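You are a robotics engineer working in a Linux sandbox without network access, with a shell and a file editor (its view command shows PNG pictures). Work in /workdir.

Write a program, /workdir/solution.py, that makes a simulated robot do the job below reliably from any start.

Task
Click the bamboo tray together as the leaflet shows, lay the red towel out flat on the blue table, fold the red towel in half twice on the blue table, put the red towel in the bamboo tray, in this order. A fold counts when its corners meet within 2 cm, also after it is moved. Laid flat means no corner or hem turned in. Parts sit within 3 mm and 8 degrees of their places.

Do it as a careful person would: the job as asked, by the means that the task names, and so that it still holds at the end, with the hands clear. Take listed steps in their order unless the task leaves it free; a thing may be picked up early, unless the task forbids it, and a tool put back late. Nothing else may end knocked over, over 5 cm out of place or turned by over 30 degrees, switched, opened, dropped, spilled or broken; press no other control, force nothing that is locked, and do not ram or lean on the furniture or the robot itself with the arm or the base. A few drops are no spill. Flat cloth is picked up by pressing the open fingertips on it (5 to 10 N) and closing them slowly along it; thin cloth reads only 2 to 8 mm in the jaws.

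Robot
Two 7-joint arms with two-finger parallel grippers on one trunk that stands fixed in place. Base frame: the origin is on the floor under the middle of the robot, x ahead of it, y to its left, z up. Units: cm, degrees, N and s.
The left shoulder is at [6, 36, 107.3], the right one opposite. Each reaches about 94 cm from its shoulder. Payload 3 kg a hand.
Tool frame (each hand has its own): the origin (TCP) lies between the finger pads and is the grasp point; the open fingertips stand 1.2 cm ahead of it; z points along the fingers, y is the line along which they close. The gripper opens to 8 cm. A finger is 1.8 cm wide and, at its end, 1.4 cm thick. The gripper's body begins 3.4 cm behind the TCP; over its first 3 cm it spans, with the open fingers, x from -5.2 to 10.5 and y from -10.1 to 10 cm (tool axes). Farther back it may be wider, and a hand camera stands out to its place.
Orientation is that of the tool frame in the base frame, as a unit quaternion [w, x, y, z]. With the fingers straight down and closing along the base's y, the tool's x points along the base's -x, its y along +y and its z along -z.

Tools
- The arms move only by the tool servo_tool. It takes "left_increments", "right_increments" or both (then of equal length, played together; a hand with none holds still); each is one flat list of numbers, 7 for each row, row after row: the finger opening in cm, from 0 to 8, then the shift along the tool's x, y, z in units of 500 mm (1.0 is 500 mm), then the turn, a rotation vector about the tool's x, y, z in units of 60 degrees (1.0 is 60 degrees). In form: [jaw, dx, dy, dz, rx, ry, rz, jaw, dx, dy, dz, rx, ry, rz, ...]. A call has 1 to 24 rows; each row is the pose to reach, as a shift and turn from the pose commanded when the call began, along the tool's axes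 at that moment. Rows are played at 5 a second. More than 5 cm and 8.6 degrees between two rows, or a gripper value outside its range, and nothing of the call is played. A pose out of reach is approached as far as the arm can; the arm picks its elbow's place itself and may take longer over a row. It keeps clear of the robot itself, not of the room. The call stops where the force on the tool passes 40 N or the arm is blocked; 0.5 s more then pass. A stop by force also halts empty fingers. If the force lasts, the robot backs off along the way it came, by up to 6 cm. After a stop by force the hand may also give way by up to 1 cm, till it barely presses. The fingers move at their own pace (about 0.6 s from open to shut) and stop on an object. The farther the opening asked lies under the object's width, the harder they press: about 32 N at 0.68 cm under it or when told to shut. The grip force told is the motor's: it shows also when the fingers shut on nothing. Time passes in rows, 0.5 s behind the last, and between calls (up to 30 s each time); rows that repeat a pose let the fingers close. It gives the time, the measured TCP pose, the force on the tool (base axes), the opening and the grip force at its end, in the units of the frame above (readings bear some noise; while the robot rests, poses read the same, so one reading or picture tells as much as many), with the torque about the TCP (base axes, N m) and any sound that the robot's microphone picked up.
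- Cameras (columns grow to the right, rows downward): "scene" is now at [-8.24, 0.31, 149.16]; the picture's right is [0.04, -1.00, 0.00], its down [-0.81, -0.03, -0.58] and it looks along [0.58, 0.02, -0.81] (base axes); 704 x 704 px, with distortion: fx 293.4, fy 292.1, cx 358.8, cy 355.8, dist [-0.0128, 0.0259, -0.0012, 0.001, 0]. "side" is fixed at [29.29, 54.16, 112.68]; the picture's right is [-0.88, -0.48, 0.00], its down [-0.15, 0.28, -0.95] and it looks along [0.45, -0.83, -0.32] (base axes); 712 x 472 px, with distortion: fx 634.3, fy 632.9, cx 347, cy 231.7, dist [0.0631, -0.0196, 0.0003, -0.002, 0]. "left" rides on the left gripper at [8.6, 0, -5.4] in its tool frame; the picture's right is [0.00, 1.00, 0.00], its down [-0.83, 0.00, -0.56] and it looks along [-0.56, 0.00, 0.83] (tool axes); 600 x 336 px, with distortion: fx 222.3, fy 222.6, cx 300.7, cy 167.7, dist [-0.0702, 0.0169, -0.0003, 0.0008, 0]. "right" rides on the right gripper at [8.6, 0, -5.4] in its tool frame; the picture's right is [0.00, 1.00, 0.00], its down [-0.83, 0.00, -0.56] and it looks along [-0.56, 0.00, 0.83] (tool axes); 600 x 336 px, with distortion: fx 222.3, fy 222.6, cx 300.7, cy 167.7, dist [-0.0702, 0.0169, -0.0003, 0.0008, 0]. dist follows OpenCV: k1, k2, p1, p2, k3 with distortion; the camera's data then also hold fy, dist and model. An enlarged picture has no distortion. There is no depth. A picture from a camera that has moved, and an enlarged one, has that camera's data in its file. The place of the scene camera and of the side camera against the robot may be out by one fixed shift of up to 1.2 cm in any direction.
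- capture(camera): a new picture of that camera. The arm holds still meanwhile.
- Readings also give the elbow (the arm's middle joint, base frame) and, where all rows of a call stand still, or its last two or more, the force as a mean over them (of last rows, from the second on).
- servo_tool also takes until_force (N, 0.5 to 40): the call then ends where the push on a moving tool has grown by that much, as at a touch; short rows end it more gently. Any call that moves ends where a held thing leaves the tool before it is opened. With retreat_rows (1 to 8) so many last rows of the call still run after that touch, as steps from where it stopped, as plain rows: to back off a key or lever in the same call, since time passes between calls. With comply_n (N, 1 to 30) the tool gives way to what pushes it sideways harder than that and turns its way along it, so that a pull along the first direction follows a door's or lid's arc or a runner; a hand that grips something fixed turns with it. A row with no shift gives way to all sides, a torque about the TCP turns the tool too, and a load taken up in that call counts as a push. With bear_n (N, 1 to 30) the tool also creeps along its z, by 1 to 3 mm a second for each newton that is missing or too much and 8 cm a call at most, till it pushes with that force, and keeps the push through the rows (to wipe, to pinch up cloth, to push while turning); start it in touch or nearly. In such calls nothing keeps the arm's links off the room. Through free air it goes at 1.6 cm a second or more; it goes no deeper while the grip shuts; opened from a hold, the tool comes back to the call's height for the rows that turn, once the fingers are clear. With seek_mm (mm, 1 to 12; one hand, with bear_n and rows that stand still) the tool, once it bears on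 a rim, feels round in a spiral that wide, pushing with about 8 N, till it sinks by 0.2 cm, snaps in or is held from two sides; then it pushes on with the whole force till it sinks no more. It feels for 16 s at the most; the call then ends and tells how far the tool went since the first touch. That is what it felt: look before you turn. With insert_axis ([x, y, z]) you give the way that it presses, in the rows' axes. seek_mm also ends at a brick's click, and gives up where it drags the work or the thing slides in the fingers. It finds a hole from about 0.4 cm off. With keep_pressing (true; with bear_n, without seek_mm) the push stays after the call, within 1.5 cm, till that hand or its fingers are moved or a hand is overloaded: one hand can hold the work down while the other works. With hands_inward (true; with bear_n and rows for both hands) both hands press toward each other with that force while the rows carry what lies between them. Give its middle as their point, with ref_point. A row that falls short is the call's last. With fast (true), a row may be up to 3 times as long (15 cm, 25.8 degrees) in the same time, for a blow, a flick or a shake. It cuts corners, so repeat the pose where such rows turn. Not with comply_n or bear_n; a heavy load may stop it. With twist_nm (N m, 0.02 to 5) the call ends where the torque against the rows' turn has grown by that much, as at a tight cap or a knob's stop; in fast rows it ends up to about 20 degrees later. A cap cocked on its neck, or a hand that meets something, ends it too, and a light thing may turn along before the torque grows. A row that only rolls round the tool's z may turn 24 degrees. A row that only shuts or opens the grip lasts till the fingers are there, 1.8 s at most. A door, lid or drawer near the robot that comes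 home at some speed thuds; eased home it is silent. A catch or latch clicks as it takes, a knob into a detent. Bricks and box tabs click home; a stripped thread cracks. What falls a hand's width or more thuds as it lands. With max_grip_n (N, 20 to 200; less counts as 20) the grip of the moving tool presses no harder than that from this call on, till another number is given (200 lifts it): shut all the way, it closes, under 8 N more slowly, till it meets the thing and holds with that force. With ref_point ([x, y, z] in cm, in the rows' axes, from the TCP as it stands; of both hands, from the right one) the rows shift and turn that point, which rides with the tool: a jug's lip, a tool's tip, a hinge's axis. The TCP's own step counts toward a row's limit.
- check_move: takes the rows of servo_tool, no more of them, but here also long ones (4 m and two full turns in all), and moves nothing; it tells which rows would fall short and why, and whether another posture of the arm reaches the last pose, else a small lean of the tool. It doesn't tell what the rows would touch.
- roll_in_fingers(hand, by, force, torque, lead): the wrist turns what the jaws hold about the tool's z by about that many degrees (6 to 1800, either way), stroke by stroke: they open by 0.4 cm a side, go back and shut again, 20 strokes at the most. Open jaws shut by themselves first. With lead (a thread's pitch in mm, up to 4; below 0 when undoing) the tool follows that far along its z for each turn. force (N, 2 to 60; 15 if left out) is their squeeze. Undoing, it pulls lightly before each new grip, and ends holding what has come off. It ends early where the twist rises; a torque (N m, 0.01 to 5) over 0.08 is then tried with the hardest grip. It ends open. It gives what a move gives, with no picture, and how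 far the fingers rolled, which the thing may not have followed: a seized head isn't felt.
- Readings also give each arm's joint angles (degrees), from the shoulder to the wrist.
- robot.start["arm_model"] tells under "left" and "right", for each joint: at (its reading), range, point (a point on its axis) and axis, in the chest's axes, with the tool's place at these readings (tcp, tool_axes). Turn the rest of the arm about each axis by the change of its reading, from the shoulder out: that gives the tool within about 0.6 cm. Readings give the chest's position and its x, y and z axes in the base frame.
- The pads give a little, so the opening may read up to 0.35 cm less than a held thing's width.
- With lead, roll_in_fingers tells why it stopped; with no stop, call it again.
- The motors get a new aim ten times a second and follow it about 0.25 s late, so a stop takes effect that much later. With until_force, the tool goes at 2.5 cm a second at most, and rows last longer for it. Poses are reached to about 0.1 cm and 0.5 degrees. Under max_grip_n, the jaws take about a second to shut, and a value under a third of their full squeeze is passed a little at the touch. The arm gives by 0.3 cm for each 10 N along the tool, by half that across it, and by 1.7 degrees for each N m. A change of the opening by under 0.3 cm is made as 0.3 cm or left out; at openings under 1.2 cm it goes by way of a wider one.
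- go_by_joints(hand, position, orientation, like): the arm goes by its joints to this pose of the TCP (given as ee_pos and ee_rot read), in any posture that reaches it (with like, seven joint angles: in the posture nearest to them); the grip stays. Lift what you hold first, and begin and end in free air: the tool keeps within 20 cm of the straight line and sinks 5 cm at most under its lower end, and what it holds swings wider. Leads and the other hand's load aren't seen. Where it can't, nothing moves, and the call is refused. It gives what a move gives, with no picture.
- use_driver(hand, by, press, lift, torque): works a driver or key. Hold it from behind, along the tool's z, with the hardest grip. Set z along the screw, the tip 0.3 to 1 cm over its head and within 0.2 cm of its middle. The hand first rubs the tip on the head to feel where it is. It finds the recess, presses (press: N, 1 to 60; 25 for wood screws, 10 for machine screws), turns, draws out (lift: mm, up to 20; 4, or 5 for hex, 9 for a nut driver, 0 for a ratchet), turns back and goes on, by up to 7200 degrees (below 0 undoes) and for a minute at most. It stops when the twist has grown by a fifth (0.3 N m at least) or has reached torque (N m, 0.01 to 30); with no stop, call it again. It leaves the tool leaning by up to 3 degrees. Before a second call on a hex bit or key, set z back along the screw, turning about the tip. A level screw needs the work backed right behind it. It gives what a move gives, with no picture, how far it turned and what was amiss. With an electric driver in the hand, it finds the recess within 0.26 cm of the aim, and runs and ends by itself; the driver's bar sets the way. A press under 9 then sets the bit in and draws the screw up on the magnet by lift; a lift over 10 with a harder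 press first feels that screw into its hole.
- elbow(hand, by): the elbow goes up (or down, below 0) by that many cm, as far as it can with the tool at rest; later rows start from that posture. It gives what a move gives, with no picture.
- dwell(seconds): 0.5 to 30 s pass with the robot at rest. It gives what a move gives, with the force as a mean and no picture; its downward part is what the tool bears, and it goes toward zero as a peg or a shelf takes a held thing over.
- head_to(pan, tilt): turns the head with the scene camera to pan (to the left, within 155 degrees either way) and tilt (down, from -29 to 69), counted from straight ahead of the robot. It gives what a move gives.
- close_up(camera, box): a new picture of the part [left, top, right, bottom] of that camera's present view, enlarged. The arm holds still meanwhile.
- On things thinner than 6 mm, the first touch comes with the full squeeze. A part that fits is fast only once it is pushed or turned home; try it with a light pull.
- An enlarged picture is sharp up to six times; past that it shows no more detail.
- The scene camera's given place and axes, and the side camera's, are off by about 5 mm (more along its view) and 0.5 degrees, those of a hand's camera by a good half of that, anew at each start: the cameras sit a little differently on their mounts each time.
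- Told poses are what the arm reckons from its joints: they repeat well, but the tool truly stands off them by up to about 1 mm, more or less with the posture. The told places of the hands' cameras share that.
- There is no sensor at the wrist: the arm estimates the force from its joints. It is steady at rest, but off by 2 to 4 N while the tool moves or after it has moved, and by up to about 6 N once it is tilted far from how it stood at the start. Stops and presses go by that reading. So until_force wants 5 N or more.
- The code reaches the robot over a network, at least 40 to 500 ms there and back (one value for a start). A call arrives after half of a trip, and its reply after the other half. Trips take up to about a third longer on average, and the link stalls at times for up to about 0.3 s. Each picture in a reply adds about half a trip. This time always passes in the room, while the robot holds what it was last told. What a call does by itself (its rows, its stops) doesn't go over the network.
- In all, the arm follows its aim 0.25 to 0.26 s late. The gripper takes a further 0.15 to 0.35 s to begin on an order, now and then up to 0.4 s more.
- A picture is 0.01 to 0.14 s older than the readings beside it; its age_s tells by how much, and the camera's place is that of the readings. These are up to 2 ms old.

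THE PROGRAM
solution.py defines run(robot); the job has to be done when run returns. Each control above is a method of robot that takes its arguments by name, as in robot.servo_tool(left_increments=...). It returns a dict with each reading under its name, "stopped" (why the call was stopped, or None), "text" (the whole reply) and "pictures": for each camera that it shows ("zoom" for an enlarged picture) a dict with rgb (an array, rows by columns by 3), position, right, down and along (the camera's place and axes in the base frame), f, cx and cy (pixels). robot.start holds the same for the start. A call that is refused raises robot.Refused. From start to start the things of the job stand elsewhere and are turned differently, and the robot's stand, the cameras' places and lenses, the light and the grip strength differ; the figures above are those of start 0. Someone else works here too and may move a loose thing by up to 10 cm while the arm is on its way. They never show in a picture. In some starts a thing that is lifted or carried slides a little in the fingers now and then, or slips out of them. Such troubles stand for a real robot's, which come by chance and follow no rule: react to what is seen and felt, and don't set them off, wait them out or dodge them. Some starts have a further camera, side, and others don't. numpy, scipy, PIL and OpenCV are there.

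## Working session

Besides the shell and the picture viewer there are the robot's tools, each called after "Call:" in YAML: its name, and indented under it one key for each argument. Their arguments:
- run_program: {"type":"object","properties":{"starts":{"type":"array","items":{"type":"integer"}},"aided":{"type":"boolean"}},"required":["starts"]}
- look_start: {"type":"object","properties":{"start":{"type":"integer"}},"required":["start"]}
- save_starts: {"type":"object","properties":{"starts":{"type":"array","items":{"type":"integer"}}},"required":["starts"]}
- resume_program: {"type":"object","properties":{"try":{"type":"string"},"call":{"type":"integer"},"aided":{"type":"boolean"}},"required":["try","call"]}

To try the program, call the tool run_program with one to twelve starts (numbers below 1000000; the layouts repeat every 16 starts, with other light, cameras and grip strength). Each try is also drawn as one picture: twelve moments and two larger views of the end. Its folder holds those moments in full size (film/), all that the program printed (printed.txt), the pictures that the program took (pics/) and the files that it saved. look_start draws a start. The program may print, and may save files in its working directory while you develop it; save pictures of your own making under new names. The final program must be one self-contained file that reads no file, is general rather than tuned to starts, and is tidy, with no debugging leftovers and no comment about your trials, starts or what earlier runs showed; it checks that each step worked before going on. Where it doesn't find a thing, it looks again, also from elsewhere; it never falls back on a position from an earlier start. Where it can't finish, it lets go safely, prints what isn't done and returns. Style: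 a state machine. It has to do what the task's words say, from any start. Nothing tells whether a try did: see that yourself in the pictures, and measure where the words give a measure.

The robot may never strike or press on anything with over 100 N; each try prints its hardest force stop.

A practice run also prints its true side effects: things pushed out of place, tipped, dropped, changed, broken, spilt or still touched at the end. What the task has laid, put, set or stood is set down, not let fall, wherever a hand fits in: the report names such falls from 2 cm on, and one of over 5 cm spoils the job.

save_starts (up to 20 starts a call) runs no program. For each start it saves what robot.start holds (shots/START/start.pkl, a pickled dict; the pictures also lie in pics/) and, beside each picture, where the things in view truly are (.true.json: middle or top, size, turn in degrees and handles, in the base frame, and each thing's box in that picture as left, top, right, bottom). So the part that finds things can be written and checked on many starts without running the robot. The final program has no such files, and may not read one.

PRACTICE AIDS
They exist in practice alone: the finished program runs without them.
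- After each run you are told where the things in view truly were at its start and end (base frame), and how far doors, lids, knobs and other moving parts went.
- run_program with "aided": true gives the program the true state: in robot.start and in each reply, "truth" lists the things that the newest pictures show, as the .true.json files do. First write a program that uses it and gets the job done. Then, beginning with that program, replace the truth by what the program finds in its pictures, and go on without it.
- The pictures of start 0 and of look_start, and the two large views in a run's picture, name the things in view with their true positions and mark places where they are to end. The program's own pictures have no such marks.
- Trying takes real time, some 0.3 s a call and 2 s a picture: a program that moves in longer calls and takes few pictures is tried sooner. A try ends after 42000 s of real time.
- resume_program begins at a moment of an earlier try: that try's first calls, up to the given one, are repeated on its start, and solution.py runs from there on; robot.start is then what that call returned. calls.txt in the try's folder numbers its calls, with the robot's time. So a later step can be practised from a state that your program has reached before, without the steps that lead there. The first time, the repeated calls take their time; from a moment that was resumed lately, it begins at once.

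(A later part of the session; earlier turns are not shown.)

View /workdir/dev/m.png

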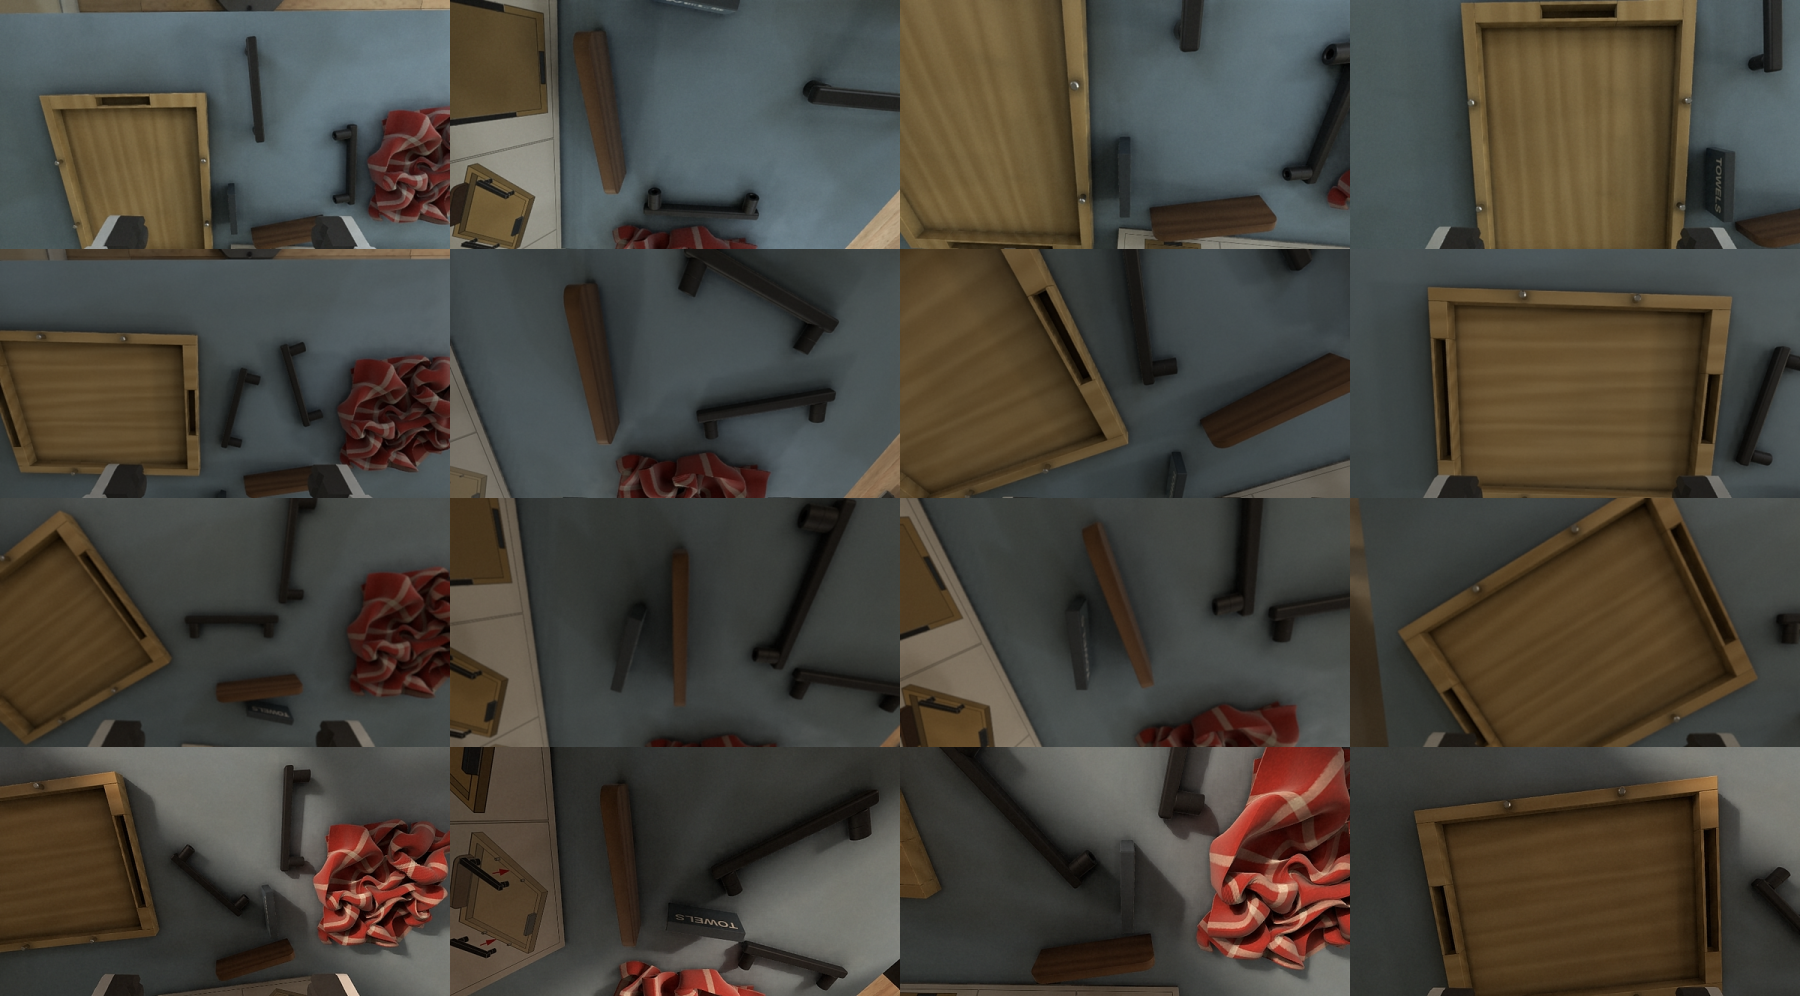

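```bash
cd /workdir; ls; ls dev; ls runs | tail -30; cat dev/base0.py dev/ex.py dev/ex2.py dev/data.py dev/mont.py
```

```text
dev
pics
runs
shots
solution.py
start0
base0.py
data.py
e1.py
e2.py
e3.py
e4.py
e5.py
e6.py
ex.py
ex2.py
kin.py
m.png
m0.png
m1.png
mkexp.py
mont.py
t1.py
t2.py
truth.py
011_start0
011_start16
011_start24
011_start40
011_start64
011_start8
012_start200
012_start201
012_start202
012_start203
012_start204
012_start205
012_start206
012_start207
012_start208
012_start209
012_start210
012_start211
013_start212
013_start213
013_start214
013_start215
013_start216
013_start217
013_start218
013_start219
013_start220
013_start221
013_start222
013_start223
import numpy as np, cv2, time, pickle
from scipy.spatial.transform import Rotation as Rot
def qmat(q): return Rot.from_quat([q[1],q[2],q[3],q[0]]).as_matrix()
def matq(R):
    x,y,z,w=Rot.from_matrix(R).as_quat(); return [w,x,y,z]
DOWN=np.diag([-1.,1,-1])
def rz(a): return Rot.from_euler('z',a,degrees=True).as_matrix()
def ry(a): return Rot.from_euler('y',a,degrees=True).as_matrix()
def rx(a): return Rot.from_euler('x',a,degrees=True).as_matrix()
class Bot:
    def __init__(s,robot):
        s.r=robot; s.last=robot.start; s.jaw={h:(8.0 if robot.start[h+'_gripper_width']>7.8 else robot.start[h+'_gripper_width']) for h in('left','right')}
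    def pose(s,h): return np.array(s.last[h+'_ee_pos'],float),qmat(s.last[h+'_ee_rot'])
    def go(s,goals,step=4.5,turn=8.0,jaw=None,**kw):
        start={h:s.pose(h) for h in goals}
        if jaw: s.jaw.update(jaw)
        n=1
        for h,(p,R) in goals.items():
            p0,R0=start[h]
            n=max(n,int(np.ceil(np.linalg.norm(np.array(p)-p0)/step)),int(np.ceil(np.degrees(Rot.from_matrix(R0.T@R).magnitude())/turn)))
        for k0 in range(0,n,24):
            args={}
            for h,(p,R) in goals.items():
                p0,R0=start[h]; pc,Rc=s.pose(h); rv=Rot.from_matrix(R0.T@R).as_rotvec(); rows=[]
                for k in range(k0,min(n,k0+24)):
                    u=(k+1)/n
                    pk=p0+(np.array(p)-p0)*u; Rk=R0@Rot.from_rotvec(rv*u).as_matrix()
                    rows+=[s.jaw[h]]+list(Rc.T@(pk-pc)/50)+list(np.degrees(Rot.from_matrix(Rc.T@Rk).as_rotvec())/60)
                args[h+'_increments']=[float(v) for v in rows]
            t=time.time()
            s.last=s.r.servo_tool(**args,**kw)
            if s.last['stopped']: print('stopped',s.last['stopped']); break
        return s.last
    def rows(s,plan,**kw):
        """plan: hand -> list of (jaw,p,R) absolute"""
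        args={}
        for h,seq in plan.items():
            pc,Rc=s.pose(h); rows=[]
            for j,p,R in seq:
                rows+=[j]+list(Rc.T@(np.array(p)-pc)/50)+list(np.degrees(Rot.from_matrix(Rc.T@R).as_rotvec())/60)
            args[h+'_increments']=[float(v) for v in rows]; s.jaw[h]=seq[-1][0]
        s.last=s.r.servo_tool(**args,**kw)
        return s.last
    def say(s,h,tag=''):
        r=s.last
        print(tag,'t',r['t'],h,r[h+'_ee_pos'],'F',r[h+'_wrist_force'],'w',r[h+'_gripper_width'],r[h+'_finger_force'],'stop',r['stopped'],[l for l in r['text'].split('\n') if not l.startswith(('left_','right_','t:','chest','head','left j','right j','truth'))],'real',round(time.time()-T0,1))
    def zoom(s,cam,c,half,tag=''):
        c=np.array(c,float)
        if cam in('left','right'):
            p,R=s.pose(cam); pos=p+R@[8.6,0,-5.4]; A=np.array([R@[0,1,0],R@[-.83,0,-.56],R@[-.56,0,.83]]); pic=s.r.start['pictures'].get(cam,{'f':222.3,'cx':300.7,'cy':167.7}); W,H=600,336
        else:
            pic=s.cams[cam]; pos=pic['position'];A=np.array([pic['right'],pic['down'],pic['along']]); H,W=pic['rgb'].shape[:2]
        q=A@(c-pos); u=pic['cx']+pic['f']*q[0]/q[2]; v=pic['cy']+pic['f']*q[1]/q[2]; r=pic['f']*half/q[2]
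        box=[int(max(0,u-r)),int(max(0,v-r*H/W)),int(min(W,u+r)),int(min(H,v+r*H/W))]
        r=s.r.close_up(camera=cam,box=box)
        for t in r.get('truth',[]):
            if t['name']=='red towel': print(tag,'towel',t['own_corners'],t['top_z'],t['lies_open'])
        return r['pictures']['zoom']
    def begin(s,tilt=42):
        s.go({'left':([35,50,110],DOWN),'right':([35,-50,110],DOWN)})
        s.r.head_to(pan=0,tilt=tilt)
        s.cams={'scene':s.r.capture(camera='scene')['pictures']['scene'],'side':s.r.start['pictures'].get('side')}
T0=time.time()
LR=('left','right')
Z=np.array([0,0,1.])
def unit(v): v=np.array(v,float); return v/np.linalg.norm(v)
def rot(axis,deg): return Rot.from_rotvec(unit(axis)*np.radians(deg)).as_matrix()
def tool(close,cam,lean=0):
    """fingers down, closing along close, camera side nearest cam; lean>0: hand leans to the camera side"""
    y=unit([close[0],close[1],0]); z=-Z; x=np.cross(y,z)
    if x[:2]@np.array(cam[:2])<0: x,y=-x,-y
    return np.array([x,y,z]).T@ry(-lean)
def shift(b,hands,d,**kw):
    return b.go({h:(b.pose(h)[0]+np.array(d[h] if isinstance(d,dict) else d,float),b.pose(h)[1]) for h in hands},**kw)
def park(b): b.go({'left':([35,50,110],DOWN),'right':([35,-50,110],DOWN)})
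def towel(b,c,half,tag):
    pic=b.cams['scene']; pos=pic['position'];A=np.array([pic['right'],pic['down'],pic['along']])
    q=A@(np.array(c,float)-pos); u=pic['cx']+pic['f']*q[0]/q[2]; v=pic['cy']+pic['f']*q[1]/q[2]; r=pic['f']*half/q[2]
    r=b.r.close_up(camera='scene',box=[int(u-r),int(v-r),int(u+r),int(v+r)])
    for t in r['truth']:
        if t['name']=='red towel':
            C=np.array(t['own_corners']); print(tag,t['own_corners'],t['top_z'],t['lies_open']); return C
    print(tag,'not seen')
def pinch(b,spots,w,force,steps=(0.55,0.0),z=75.9):
    """spots: hand -> (xy,R); xy is where the tips meet the cloth"""
    P={}
    for h,(xy,R) in spots.items():
        tip=np.array([*xy[:2],z-1.2]); low=tip-R[:,2]*1.2
        low[2]+=0.7*abs(R[2,0]); P[h]=low
    b.go({h:(P[h]+8*Z,R) for h,(xy,R) in spots.items()},jaw={h:w for h in spots})
    b.go({h:(P[h],R) for h,(xy,R) in spots.items()})
    t=b.last['t']
    b.rows({h:[(w,*b.pose(h))]*3+[(w*s,*b.pose(h)) for s in steps] for h in spots},bear_n=force)
    print('pinch',round(b.last['t']-t,1),[(h,b.last[h+'_ee_pos'],b.last[h+'_gripper_width'],b.last[h+'_finger_force']) for h in spots])
def widths(b,hs,tag): print(tag,[(h,b.last[h+'_gripper_width'],b.last[h+'_finger_force'],b.last[h+'_wrist_force']) for h in hs],b.last['stopped'],[l for l in b.last['text'].split('\n') if 'short' in l or 'itself' in l])
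def lay(b,hs,end,d,L,tilt,zend,ratio=1.3,drag=0,speed=2.5,Rs=None):
    """end: hand -> xy where the grip ends; d: direction of travel"""
    d=unit([d[0],d[1],0]); R0=Rs or {h:b.pose(h)[1] for h in hs}; ax=np.cross(Z,d)
    Rt={h:rot(ax,tilt)@R0[h] for h in hs}
    top=74+L+2.5; trav=ratio*(top-zend)
    b.go({h:(np.array([*end[h][:2],top])-d*(trav+drag),Rt[h]) for h in hs},step=3); widths(b,hs,'at start')
    b.go({h:(np.array([*end[h][:2],zend])-d*drag,Rt[h]) for h in hs},step=speed)
    if drag: b.go({h:(np.array([*end[h][:2],zend]),Rt[h]) for h in hs},step=2)
    widths(b,hs,'laid')
def release(b,hs,d,style):
    d=unit([d[0],d[1],0])
    if style=='up':
        shift(b,hs,[0,0,0],jaw={h:2.5 for h in hs})
        shift(b,hs,d*3+Z*5,step=2)
    elif style=='wipe':
        shift(b,hs,[0,0,0],jaw={h:1.6 for h in hs})
        shift(b,hs,d*4+Z*0.5,step=1.5)
    elif style=='back':
        shift(b,hs,[0,0,0],jaw={h:2.0 for h in hs})
        shift(b,hs,{h:-b.pose(h)[1][:,2]*4+d*2 for h in hs},step=1.5)
    shift(b,hs,Z*15)
import builtins
def print(*a):
    with open('log.txt','a') as f: builtins.print(*a,file=f)
def pinch2(b,spots,w,force,step=0.3,z=76.0,keep=None,**kw):
    """spots: hand -> (xy,R). keep: hand -> unit vector along which the tool moves by half of the closing"""
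    P={}
    for h,(xy,R) in spots.items():
        tip=np.array([*xy[:2],z-1.2]); low=tip-R[:,2]*1.2
        low[2]+=0.7*abs(R[2,0])+w/2*abs(R[2,1]); P[h]=low
    b.go({h:(P[h]+6*Z,R) for h,(xy,R) in spots.items()},jaw={h:w for h in spots})
    b.go({h:(P[h],R) for h,(xy,R) in spots.items()})
    t=b.last['t']
    b.rows({h:[(w,*b.pose(h))]*3 for h in spots},bear_n=force)
    z0=[b.pose(h)[0][2] for h in spots]
    ws=list(np.arange(w-step,1.25,-step))+[0]
    plan={}
    for h in spots:
        p,R=b.pose(h); k=keep[h] if keep else np.zeros(3)
        plan[h]=[(float(v),p+k*(w-v)/2-Z*(w-v)/2*abs(R[2,1]),R) for v in ws]
    b.rows(plan,bear_n=force,**kw)
    print('  pinch',round(b.last['t']-t,1),z0,[(h,b.last[h+'_ee_pos'][2],b.last[h+'_gripper_width'],b.last[h+'_finger_force']) for h in spots])
def fold1(b,endy=7):
    C=towel(b,[63,25,74],33,'flat')
    near=(C[0]+C[3])/2; far=(C[1]+C[2])/2; u=unit(far-near); n=np.cross(Z,u)
    Rl=tool(n,-u,8); Rr=tool(n,-u,15)
    b.go({'left':(far+Z*25-u*8,Rl)}); b.go({'right':([40,0,100],Rr)})
    pinch(b,{'left':(far-u*2.5,Rl),'right':(near+u*2.5,Rr)},4.5,8)
    shift(b,LR,Z*26,step=3)
    sep=b.pose('left')[0]-b.pose('right')[0]
    lay(b,LR,{'right':[47,endy],'left':np.array([47,endy])+sep[:2]},[0,-1],25,12,75.9,ratio=1.15,drag=2,speed=3)
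    release(b,LR,[0,-1],'wipe')
    b.go({'right':([40,-25,105],DOWN)}); b.go({'left':([45,48,105],DOWN)})
    C=towel(b,[63,20,74],24,'fold1'); print('GAP1',(C[0]-C[3]).round(1),(C[1]-C[2]).round(1))
    return C
def path(b,plan,step=4.5,turn=8.0,jaw=None,**kw):
    """plan: hand -> list of (p,R)"""
    if jaw: b.jaw.update(jaw)
    seq={h:[] for h in plan}; cur={h:b.pose(h) for h in plan}
    for k in range(len(next(iter(plan.values())))):
        n=1
        for h in plan:
            p,R=plan[h][k]; n=max(n,int(np.ceil(np.linalg.norm(np.array(p)-cur[h][0])/step)),int(np.ceil(np.degrees(Rot.from_matrix(cur[h][1].T@R).magnitude())/turn)))
        for h in plan:
            p,R=plan[h][k]; p=np.array(p,float); p0,R0=cur[h]; rv=Rot.from_matrix(R0.T@R).as_rotvec()
            seq[h]+=[(b.jaw[h],p0+(p-p0)*u,R0@Rot.from_rotvec(rv*u).as_matrix()) for u in np.arange(1,n+1)/n]; cur[h]=(p,R)
    N=len(seq[h])
    for k in range(0,N,24):
        b.rows({h:seq[h][k:k+24] for h in plan},**kw); note(b)
        if b.last['stopped']: break
def note(b):
    l=[l for l in b.last['text'].split('\n') if 'short' in l or 'itself' in l or 'body' in l]
    if l or b.last['stopped']: print('   !!',b.last['t'],b.last['stopped'],l)
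def joints(b,tag): print(tag,'t',b.last['t'],[(b.last[h+'_ee_pos'],np.round(b.last[h+'_joint angles']).astype(int).tolist(),b.last[h+'_gripper_width']) for h in LR])
SG={'left':1,'right':-1}
def Rs(h,th): return ry(-th)@tool([1,0],[0,SG[h]])
def tip(h,x,y,z,th,w=0):
    f=np.array([np.sin(np.radians(th)),0,-np.cos(np.radians(th))]); c=np.array([-f[2],0,f[0]])
    return np.array([x,y,z])+c*w/2-1.2*f,Rs(h,th)
def scoop(b,x0,xe,ys,th,low=71.6):
    w=min(7.9,3.4/np.sin(np.radians(th)))
    path(b,{h:[(np.array([x0+2,ys[h],95]),Rs(h,0)),tip(h,xe[h]-1.2,ys[h],84,th,w)] for h in LR},jaw={h:w for h in LR}); joints(b,'hover')
    path(b,{h:[tip(h,xe[h]-1.2,ys[h],low,th,w),tip(h,x0-0.9,ys[h],low,th,w),tip(h,x0-0.35,ys[h],74.7,th,w)] for h in LR},step=2); joints(b,'scooped')
    b.zoom('left',[x0,ys['left'],75],7)
    ws=list(np.arange(w-0.8,1.25,-0.8))+[0,0,0]
    b.rows({h:[(float(v),*tip(h,x0-0.35,ys[h],74.7,th,u)) for v,u in zip(ws,[w]+ws)] for h in LR}); note(b); widths(b,LR,'clamped')
    b.zoom('left',[x0,ys['left'],75],7); b.zoom('right',[x0,ys['right'],75],7)
def gaps(C): return [round(float(np.linalg.norm(C[i]-C[j])),1) for i in range(4) for j in range(i)]
def fold1e(b,x0,yc,o):
    C=towel(b,[66,14,74],34,'flat')
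    near=(C[0]+C[3])/2; far=(C[1]+C[2])/2; u=unit((far-near)*[1,1,0]); n=np.cross(Z,u)
    ll=18 if far[0]>80 else 8
    Rl=tool(n,-u,ll); Rr=tool(n,-u,15)
    b.go({'left':(far+Z*25-u*8,Rl)}); b.go({'right':([40,0,100],Rr)})
    pinch(b,{'left':(far-u*2.5,Rl),'right':(near+u*2.5,Rr)},4.5,8)
    sep=np.linalg.norm((b.pose('left')[0]+b.pose('left')[1][:,2]*1.2-b.pose('right')[0]-b.pose('right')[1][:,2]*1.2)[:2])
    shift(b,LR,Z*26,step=3)
    R={'left':tool([0,1],[-1,0],ll),'right':tool([0,1],[-1,0],15)}
    e=np.array([x0-o+2.5,yc-12.5])
    lay(b,LR,{'right':e-1.2*R['right'][:2,2],'left':e+[sep,0]-1.2*R['left'][:2,2]},[0,-1],25,8,75.9,ratio=1.15,drag=2,speed=3,Rs=R)
    release(b,LR,[0,-1],'wipe')
    b.go({'right':([40,-30,105],DOWN)}); b.go({'left':([45,42,105],DOWN)})
    C=towel(b,[x0+15,yc,74],24,'fold1'); print('GAP1',(C[0]-C[3]).round(1),(C[1]-C[2]).round(1))
    return C
import pickle,glob,cv2,numpy as np
def load(i):
    D,T=pickle.load(open(glob.glob(f'/workdir/runs/01[23]_start{i}/data.pkl')[0],'rb'))
    for z in D.values(): z['rgb']=cv2.imdecode(z['rgb'],1)
    return D,T
IDS=list(range(200,224))
import sys,cv2,numpy as np
def mont(files,out,cols=2,w=None,rot=False):
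    ims=[]
    for f in files:
        im=cv2.imread(f) if isinstance(f,str) else f
        if rot: im=im[::-1,::-1].copy()
        if w: im=cv2.resize(im,(w,int(im.shape[0]*w/im.shape[1])),interpolation=cv2.INTER_AREA if w<im.shape[1] else cv2.INTER_CUBIC)
        if isinstance(f,str): cv2.putText(im,f.split('/')[-1][:-4],(4,14),0,.45,(0,255,255),1)
        ims.append(im)
    W=max(i.shape[1] for i in ims); rows=[]
    for k in range(0,len(ims),cols):
        r=ims[k:k+cols]; H=max(i.shape[0] for i in r)
        row=np.zeros((H,W*cols,3),np.uint8)
        for j,i in enumerate(r): row[:i.shape[0],j*W:j*W+i.shape[1]]=i
        rows.append(row)
    cv2.imwrite(out,np.vstack(rows))
if __name__=='__main__':
    a=sys.argv[1:]; cols=2;w=None;rot=False
    while a[0][0]=='-':
        if a[0]=='-c': cols=int(a[1]);a=a[2:]
        elif a[0]=='-w': w=int(a[1]);a=a[2:]
        elif a[0]=='-r': rot=True;a=a[1:]
    mont(a,'/workdir/dev/m.png',cols,w,rot)
```

```bash
cd /workdir; cat dev/e5.py dev/e6.py dev/kin.py dev/truth.py dev/mkexp.py
```

```text
V={8:(40,2.8),24:(30,2.8),40:(40,2.0),56:(30,2.0),72:(50,2.8),88:(40,2.4),0:(40,2.8),16:(30,2.8),32:(40,2.0),48:(30,2.0),64:(50,2.8),80:(40,2.4)}
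def run(robot):
    b=Bot(robot); i=start_id(robot); th,o=V[i]; print('start',i,V[i]); b.begin()
    x0=[t for t in robot.start['truth'] if t['name']=='blue table'][0]['top'][0]-35; yc=1+(x0-31.5)*.73
    C=fold1e(b,x0,yc,o)
    yl=(C[0,1]+C[3,1])/2; ys={'left':yl-2.2,'right':yl-24.6+2.2}
    xe=min(C[0,0],C[3,0],x0-o); grip=x0-0.35-(C[0,0]+C[3,0])/2; Lf=35.4-grip
    scoop(b,x0,{h:xe for h in LR},ys,th)
    P=lambda *q:{h:[tip(h,x,ys[h],z,t) for x,z,t in q] for h in LR}
    path(b,P((x0-1,80,th),(x0-1,74+Lf-8,0)),step=3); joints(b,'up'); towel(b,[x0,yc,88],24,'up')
    path(b,P((x0-5,74+Lf-5,0)),step=2); towel(b,[x0,yc,88],24,'off')
    path(b,P((x0+4,74+Lf-6,0),(x0+16,74+15,0),(x0-o+Lf-1.6,80,0)),step=2.5); joints(b,'out'); C=towel(b,[x0+12,yc,76],24,'out')
    xl=(C[1,0]+C[2,0])/2; dy=(C[1,1]+C[2,1]-C[0,1]-C[3,1])/2; print('E2 overhang',x0-xl,'dy',dy,'grip',grip)
    for h in LR: ys[h]+=dy
    path(b,P((xl+18,74+14.5,th/2),(xl+grip+3,78.5,th),(xl+grip,75.7,th)),step=2.5); joints(b,'back'); widths(b,LR,'back')
    b.zoom('left',[x0,ys['left'],75],7)
    shift(b,LR,[0,0,0],jaw={h:1.3 for h in LR})
    shift(b,LR,{h:-b.pose(h)[1][:,2]*4+[-1,0,0] for h in LR},step=1.5)
    shift(b,LR,Z*8)
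    C=towel(b,[x0+8,yc,75],18,'fold2'); print('GAP2',gaps(C))
    b.zoom('left',[x0,ys['left'],75],9); b.zoom('right',[x0,ys['right'],75],9)
    yl=C[:,1].mean(); ys={'left':yl-2.2,'right':yl-24.6+2.6}; xe=C[:,0].min()
    scoop(b,x0,{h:xe for h in LR},ys,th)
    path(b,P((x0-1,80,th),(x0,94,20),(x0+24,94,20)),step=3); towel(b,[x0+22,yc,85],20,'carried')
    path(b,P((x0+23,90,20),(x0+6,76.2,10),(x0+5,75.4,10)),step=2.5); widths(b,LR,'laid')
    shift(b,LR,[0,0,0],jaw={h:1.6 for h in LR})
    shift(b,LR,[-2,0,0.2],step=1); shift(b,LR,[-1,0,4],step=2); shift(b,LR,Z*10)
    path(b,{h:[([40,35*SG[h],105],Rs(h,0))] for h in LR})
    C=towel(b,[x0+12,yc,75],18,'end'); print('GAP3',gaps(C))
def run(robot):
    b=Bot(robot); b.begin(); D={}; truth={}
    def keep(tag,r):
        z=r['pictures']['zoom']; z=dict(z); z['rgb']=cv2.imencode('.png',z['rgb'])[1]; D[tag]=z
        z['pose']={h:b.pose(h) for h in LR}
        for t in r['truth']: truth[(t['name'],str(t.get('centre',t.get('top'))))]=t
    def scene(tag,x,y):
        pic=b.cams['scene']; A=np.array([pic['right'],pic['down'],pic['along']])
        q=(np.array([[a,c,74] for a in x for c in y])-pic['position'])@A.T; uv=q[:,:2]/q[:,2:]*pic['f']+[pic['cx'],pic['cy']]
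        keep(tag,robot.close_up(camera='scene',box=[int(v) for v in np.clip(np.r_[uv.min(0),uv.max(0)],0,704)]))
    scene('wide',(28,110),(-80,70)); scene('parts',(36,92),(-38,20)); scene('towel',(28,95),(-20,58))
    def top(h,tag,pt,hgt,R,box=(0,0,600,336)):
        cam=np.array(pt,float)-R@np.array([-.56,0,.83])*hgt
        b.go({h:(cam-R@[8.6,0,-5.4],R)},step=9,turn=16,fast=True); keep(tag,robot.close_up(camera=h,box=list(box)))
    T=[t for t in truth.values() if t['name']=='bamboo tray' and 'centre' in t][0]; c=np.array(T['centre'])
    top('right','tray0',[min(c[0],68),c[1],76],30,ry(25)@DOWN,(120,40,480,242))
    top('right','tray1',[min(c[0],68),c[1],76],30,rz(80)@ry(25)@DOWN,(90,20,510,255))
    top('right','zone',[62,-10,74],38,ry(15)@DOWN,(90,20,510,255))
    k=0
    for t in sorted(truth.values(),key=lambda t:t['name']):
        if t['name'] in('back board','name block','black side rail'):
            a=np.radians(t['yaw']+(90 if 'rail' in t['name'] else 0)); u=np.array([np.cos(a),np.sin(a),0]); p=np.array(t['centre'])
            R=tool(np.cross(Z,u),[-1,-0.6]); p[0]=min(p[0],74)
            b.go({'right':([p[0],p[1],104 if p[0]>70 else 92],R)},step=9,turn=16,fast=True)
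            if p[0]>70: b.go({'right':([p[0]-5,p[1],92],R)},step=9,turn=16,fast=True)
            keep('hover%d'%k,robot.close_up(camera='right',box=[100,0,500,224])); k+=1
    b.go({'right':([35,-50,110],DOWN)},step=9,turn=16,fast=True)
    top('left','ltowel',[62,20,74],40,ry(15)@DOWN)
    pickle.dump((D,list(truth.values())),open('data.pkl','wb'))
import numpy as np,pickle
from scipy.spatial.transform import Rotation as Rot
class Arm:
    def __init__(s,m,chest):
        s.at=np.radians(m['at']); s.lim=np.radians(m['range']); s.P=np.array(m['point'])+chest; s.A=np.array(m['axis']); s.A/=np.linalg.norm(s.A,axis=1)[:,None]
        s.tcp=np.array(m['tcp'])+chest; s.R=np.array(m['tool_axes']).T
    def fk(s,q):
        R=np.eye(3);t=np.zeros(3);P=[];A=[]
        for i in range(7):
            P.append(R@s.P[i]+t);A.append(R@s.A[i])
            Ri=Rot.from_rotvec(s.A[i]*(q[i]-s.at[i])).as_matrix()
            t=R@(s.P[i]-Ri@s.P[i])+t;R=R@Ri
        return R@s.tcp+t,R@s.R,np.array(P),np.array(A)
    def ik(s,p,R,q,it=60,center=0.0):
        q=q.copy()
        for k in range(it):
            pc,Rc,P,A=s.fk(q)
            e=np.r_[(p-pc)/30,Rot.from_matrix(R@Rc.T).as_rotvec()]
            if np.abs(e).max()<1e-3 and (center==0 or k>it//2): return q,True
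            J=np.vstack([np.cross(A,pc-P).T/30,A.T])
            Ji=J.T@np.linalg.inv(J@J.T+1e-3*np.eye(6))
            dq=Ji@e
            if center:
                u=(q-s.lim.mean(1))/(np.ptp(s.lim,axis=1)/2); dq+=(np.eye(7)-Ji@J)@(-center*u**5)
            dq*=min(1,0.4/np.abs(dq).max())
            q=np.clip(q+dq,s.lim[:,0],s.lim[:,1])
        return q,np.abs(e).max()<3e-3
    def margin(s,q): return np.degrees(np.minimum(q-s.lim[:,0],s.lim[:,1]-q).min())
def arms(i=0):
    st=pickle.load(open(f'/workdir/shots/{i}/start.pkl','rb'))
    return {h:Arm(st['arm_model'][h],np.array(st['chest position'])) for h in('left','right')}
import json,glob,pickle,sys
def truth(i):
    seen={}
    for f in glob.glob(f'/workdir/shots/{i}/pics/*.true.json'):
        d=json.load(open(f))
        for t in d['things']:
            t=dict(t); t.pop('box',None)
            seen[json.dumps(t)]=t
    return [seen[k] for k in sorted(seen)]
if __name__=='__main__':
  for i in map(int,sys.argv[1:]):
    s=pickle.load(open(f'/workdir/shots/{i}/start.pkl','rb'))
    print(i,'L',s['left_ee_pos'],s['left_ee_rot'],'R',s['right_ee_pos'],s['right_ee_rot'],'chest',s['chest position'],'head',s['head pan, tilt'],'cam',s['pictures']['scene']['position'],list(s['pictures']), [ (p['rgb'].shape[:2],p['f']) for p in s['pictures'].values()])
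    for t in truth(i):
        if t['name']=='red towel': print('    towel',t['own_corners'],t['top_z'],t['lies_open'])
        elif 'top' in t:
            if t['name']!='bamboo tray': print('   ',t['name'],t['top'],t['size'],t['yaw'])
        else: print('   ',t['name'],t['centre'],t['size'],t['yaw'],t['tilt'])
import sys,glob,pickle,os
ids={}
for d in glob.glob('/workdir/shots/*'):
    s=pickle.load(open(d+'/start.pkl','rb')); ids[int(os.path.basename(d))]=s['left_ee_pos']+s['right_ee_pos']
src=''.join(open('/workdir/dev/'+f).read()+'\n' for f in sys.argv[1:])
src+='\nIDS=%r\ndef start_id(robot):\n    v=np.array(robot.start["left_ee_pos"]+robot.start["right_ee_pos"])\n    return min(IDS,key=lambda k:np.abs(v-IDS[k]).sum())\n'%ids
open('/workdir/solution.py','w').write(src)
```

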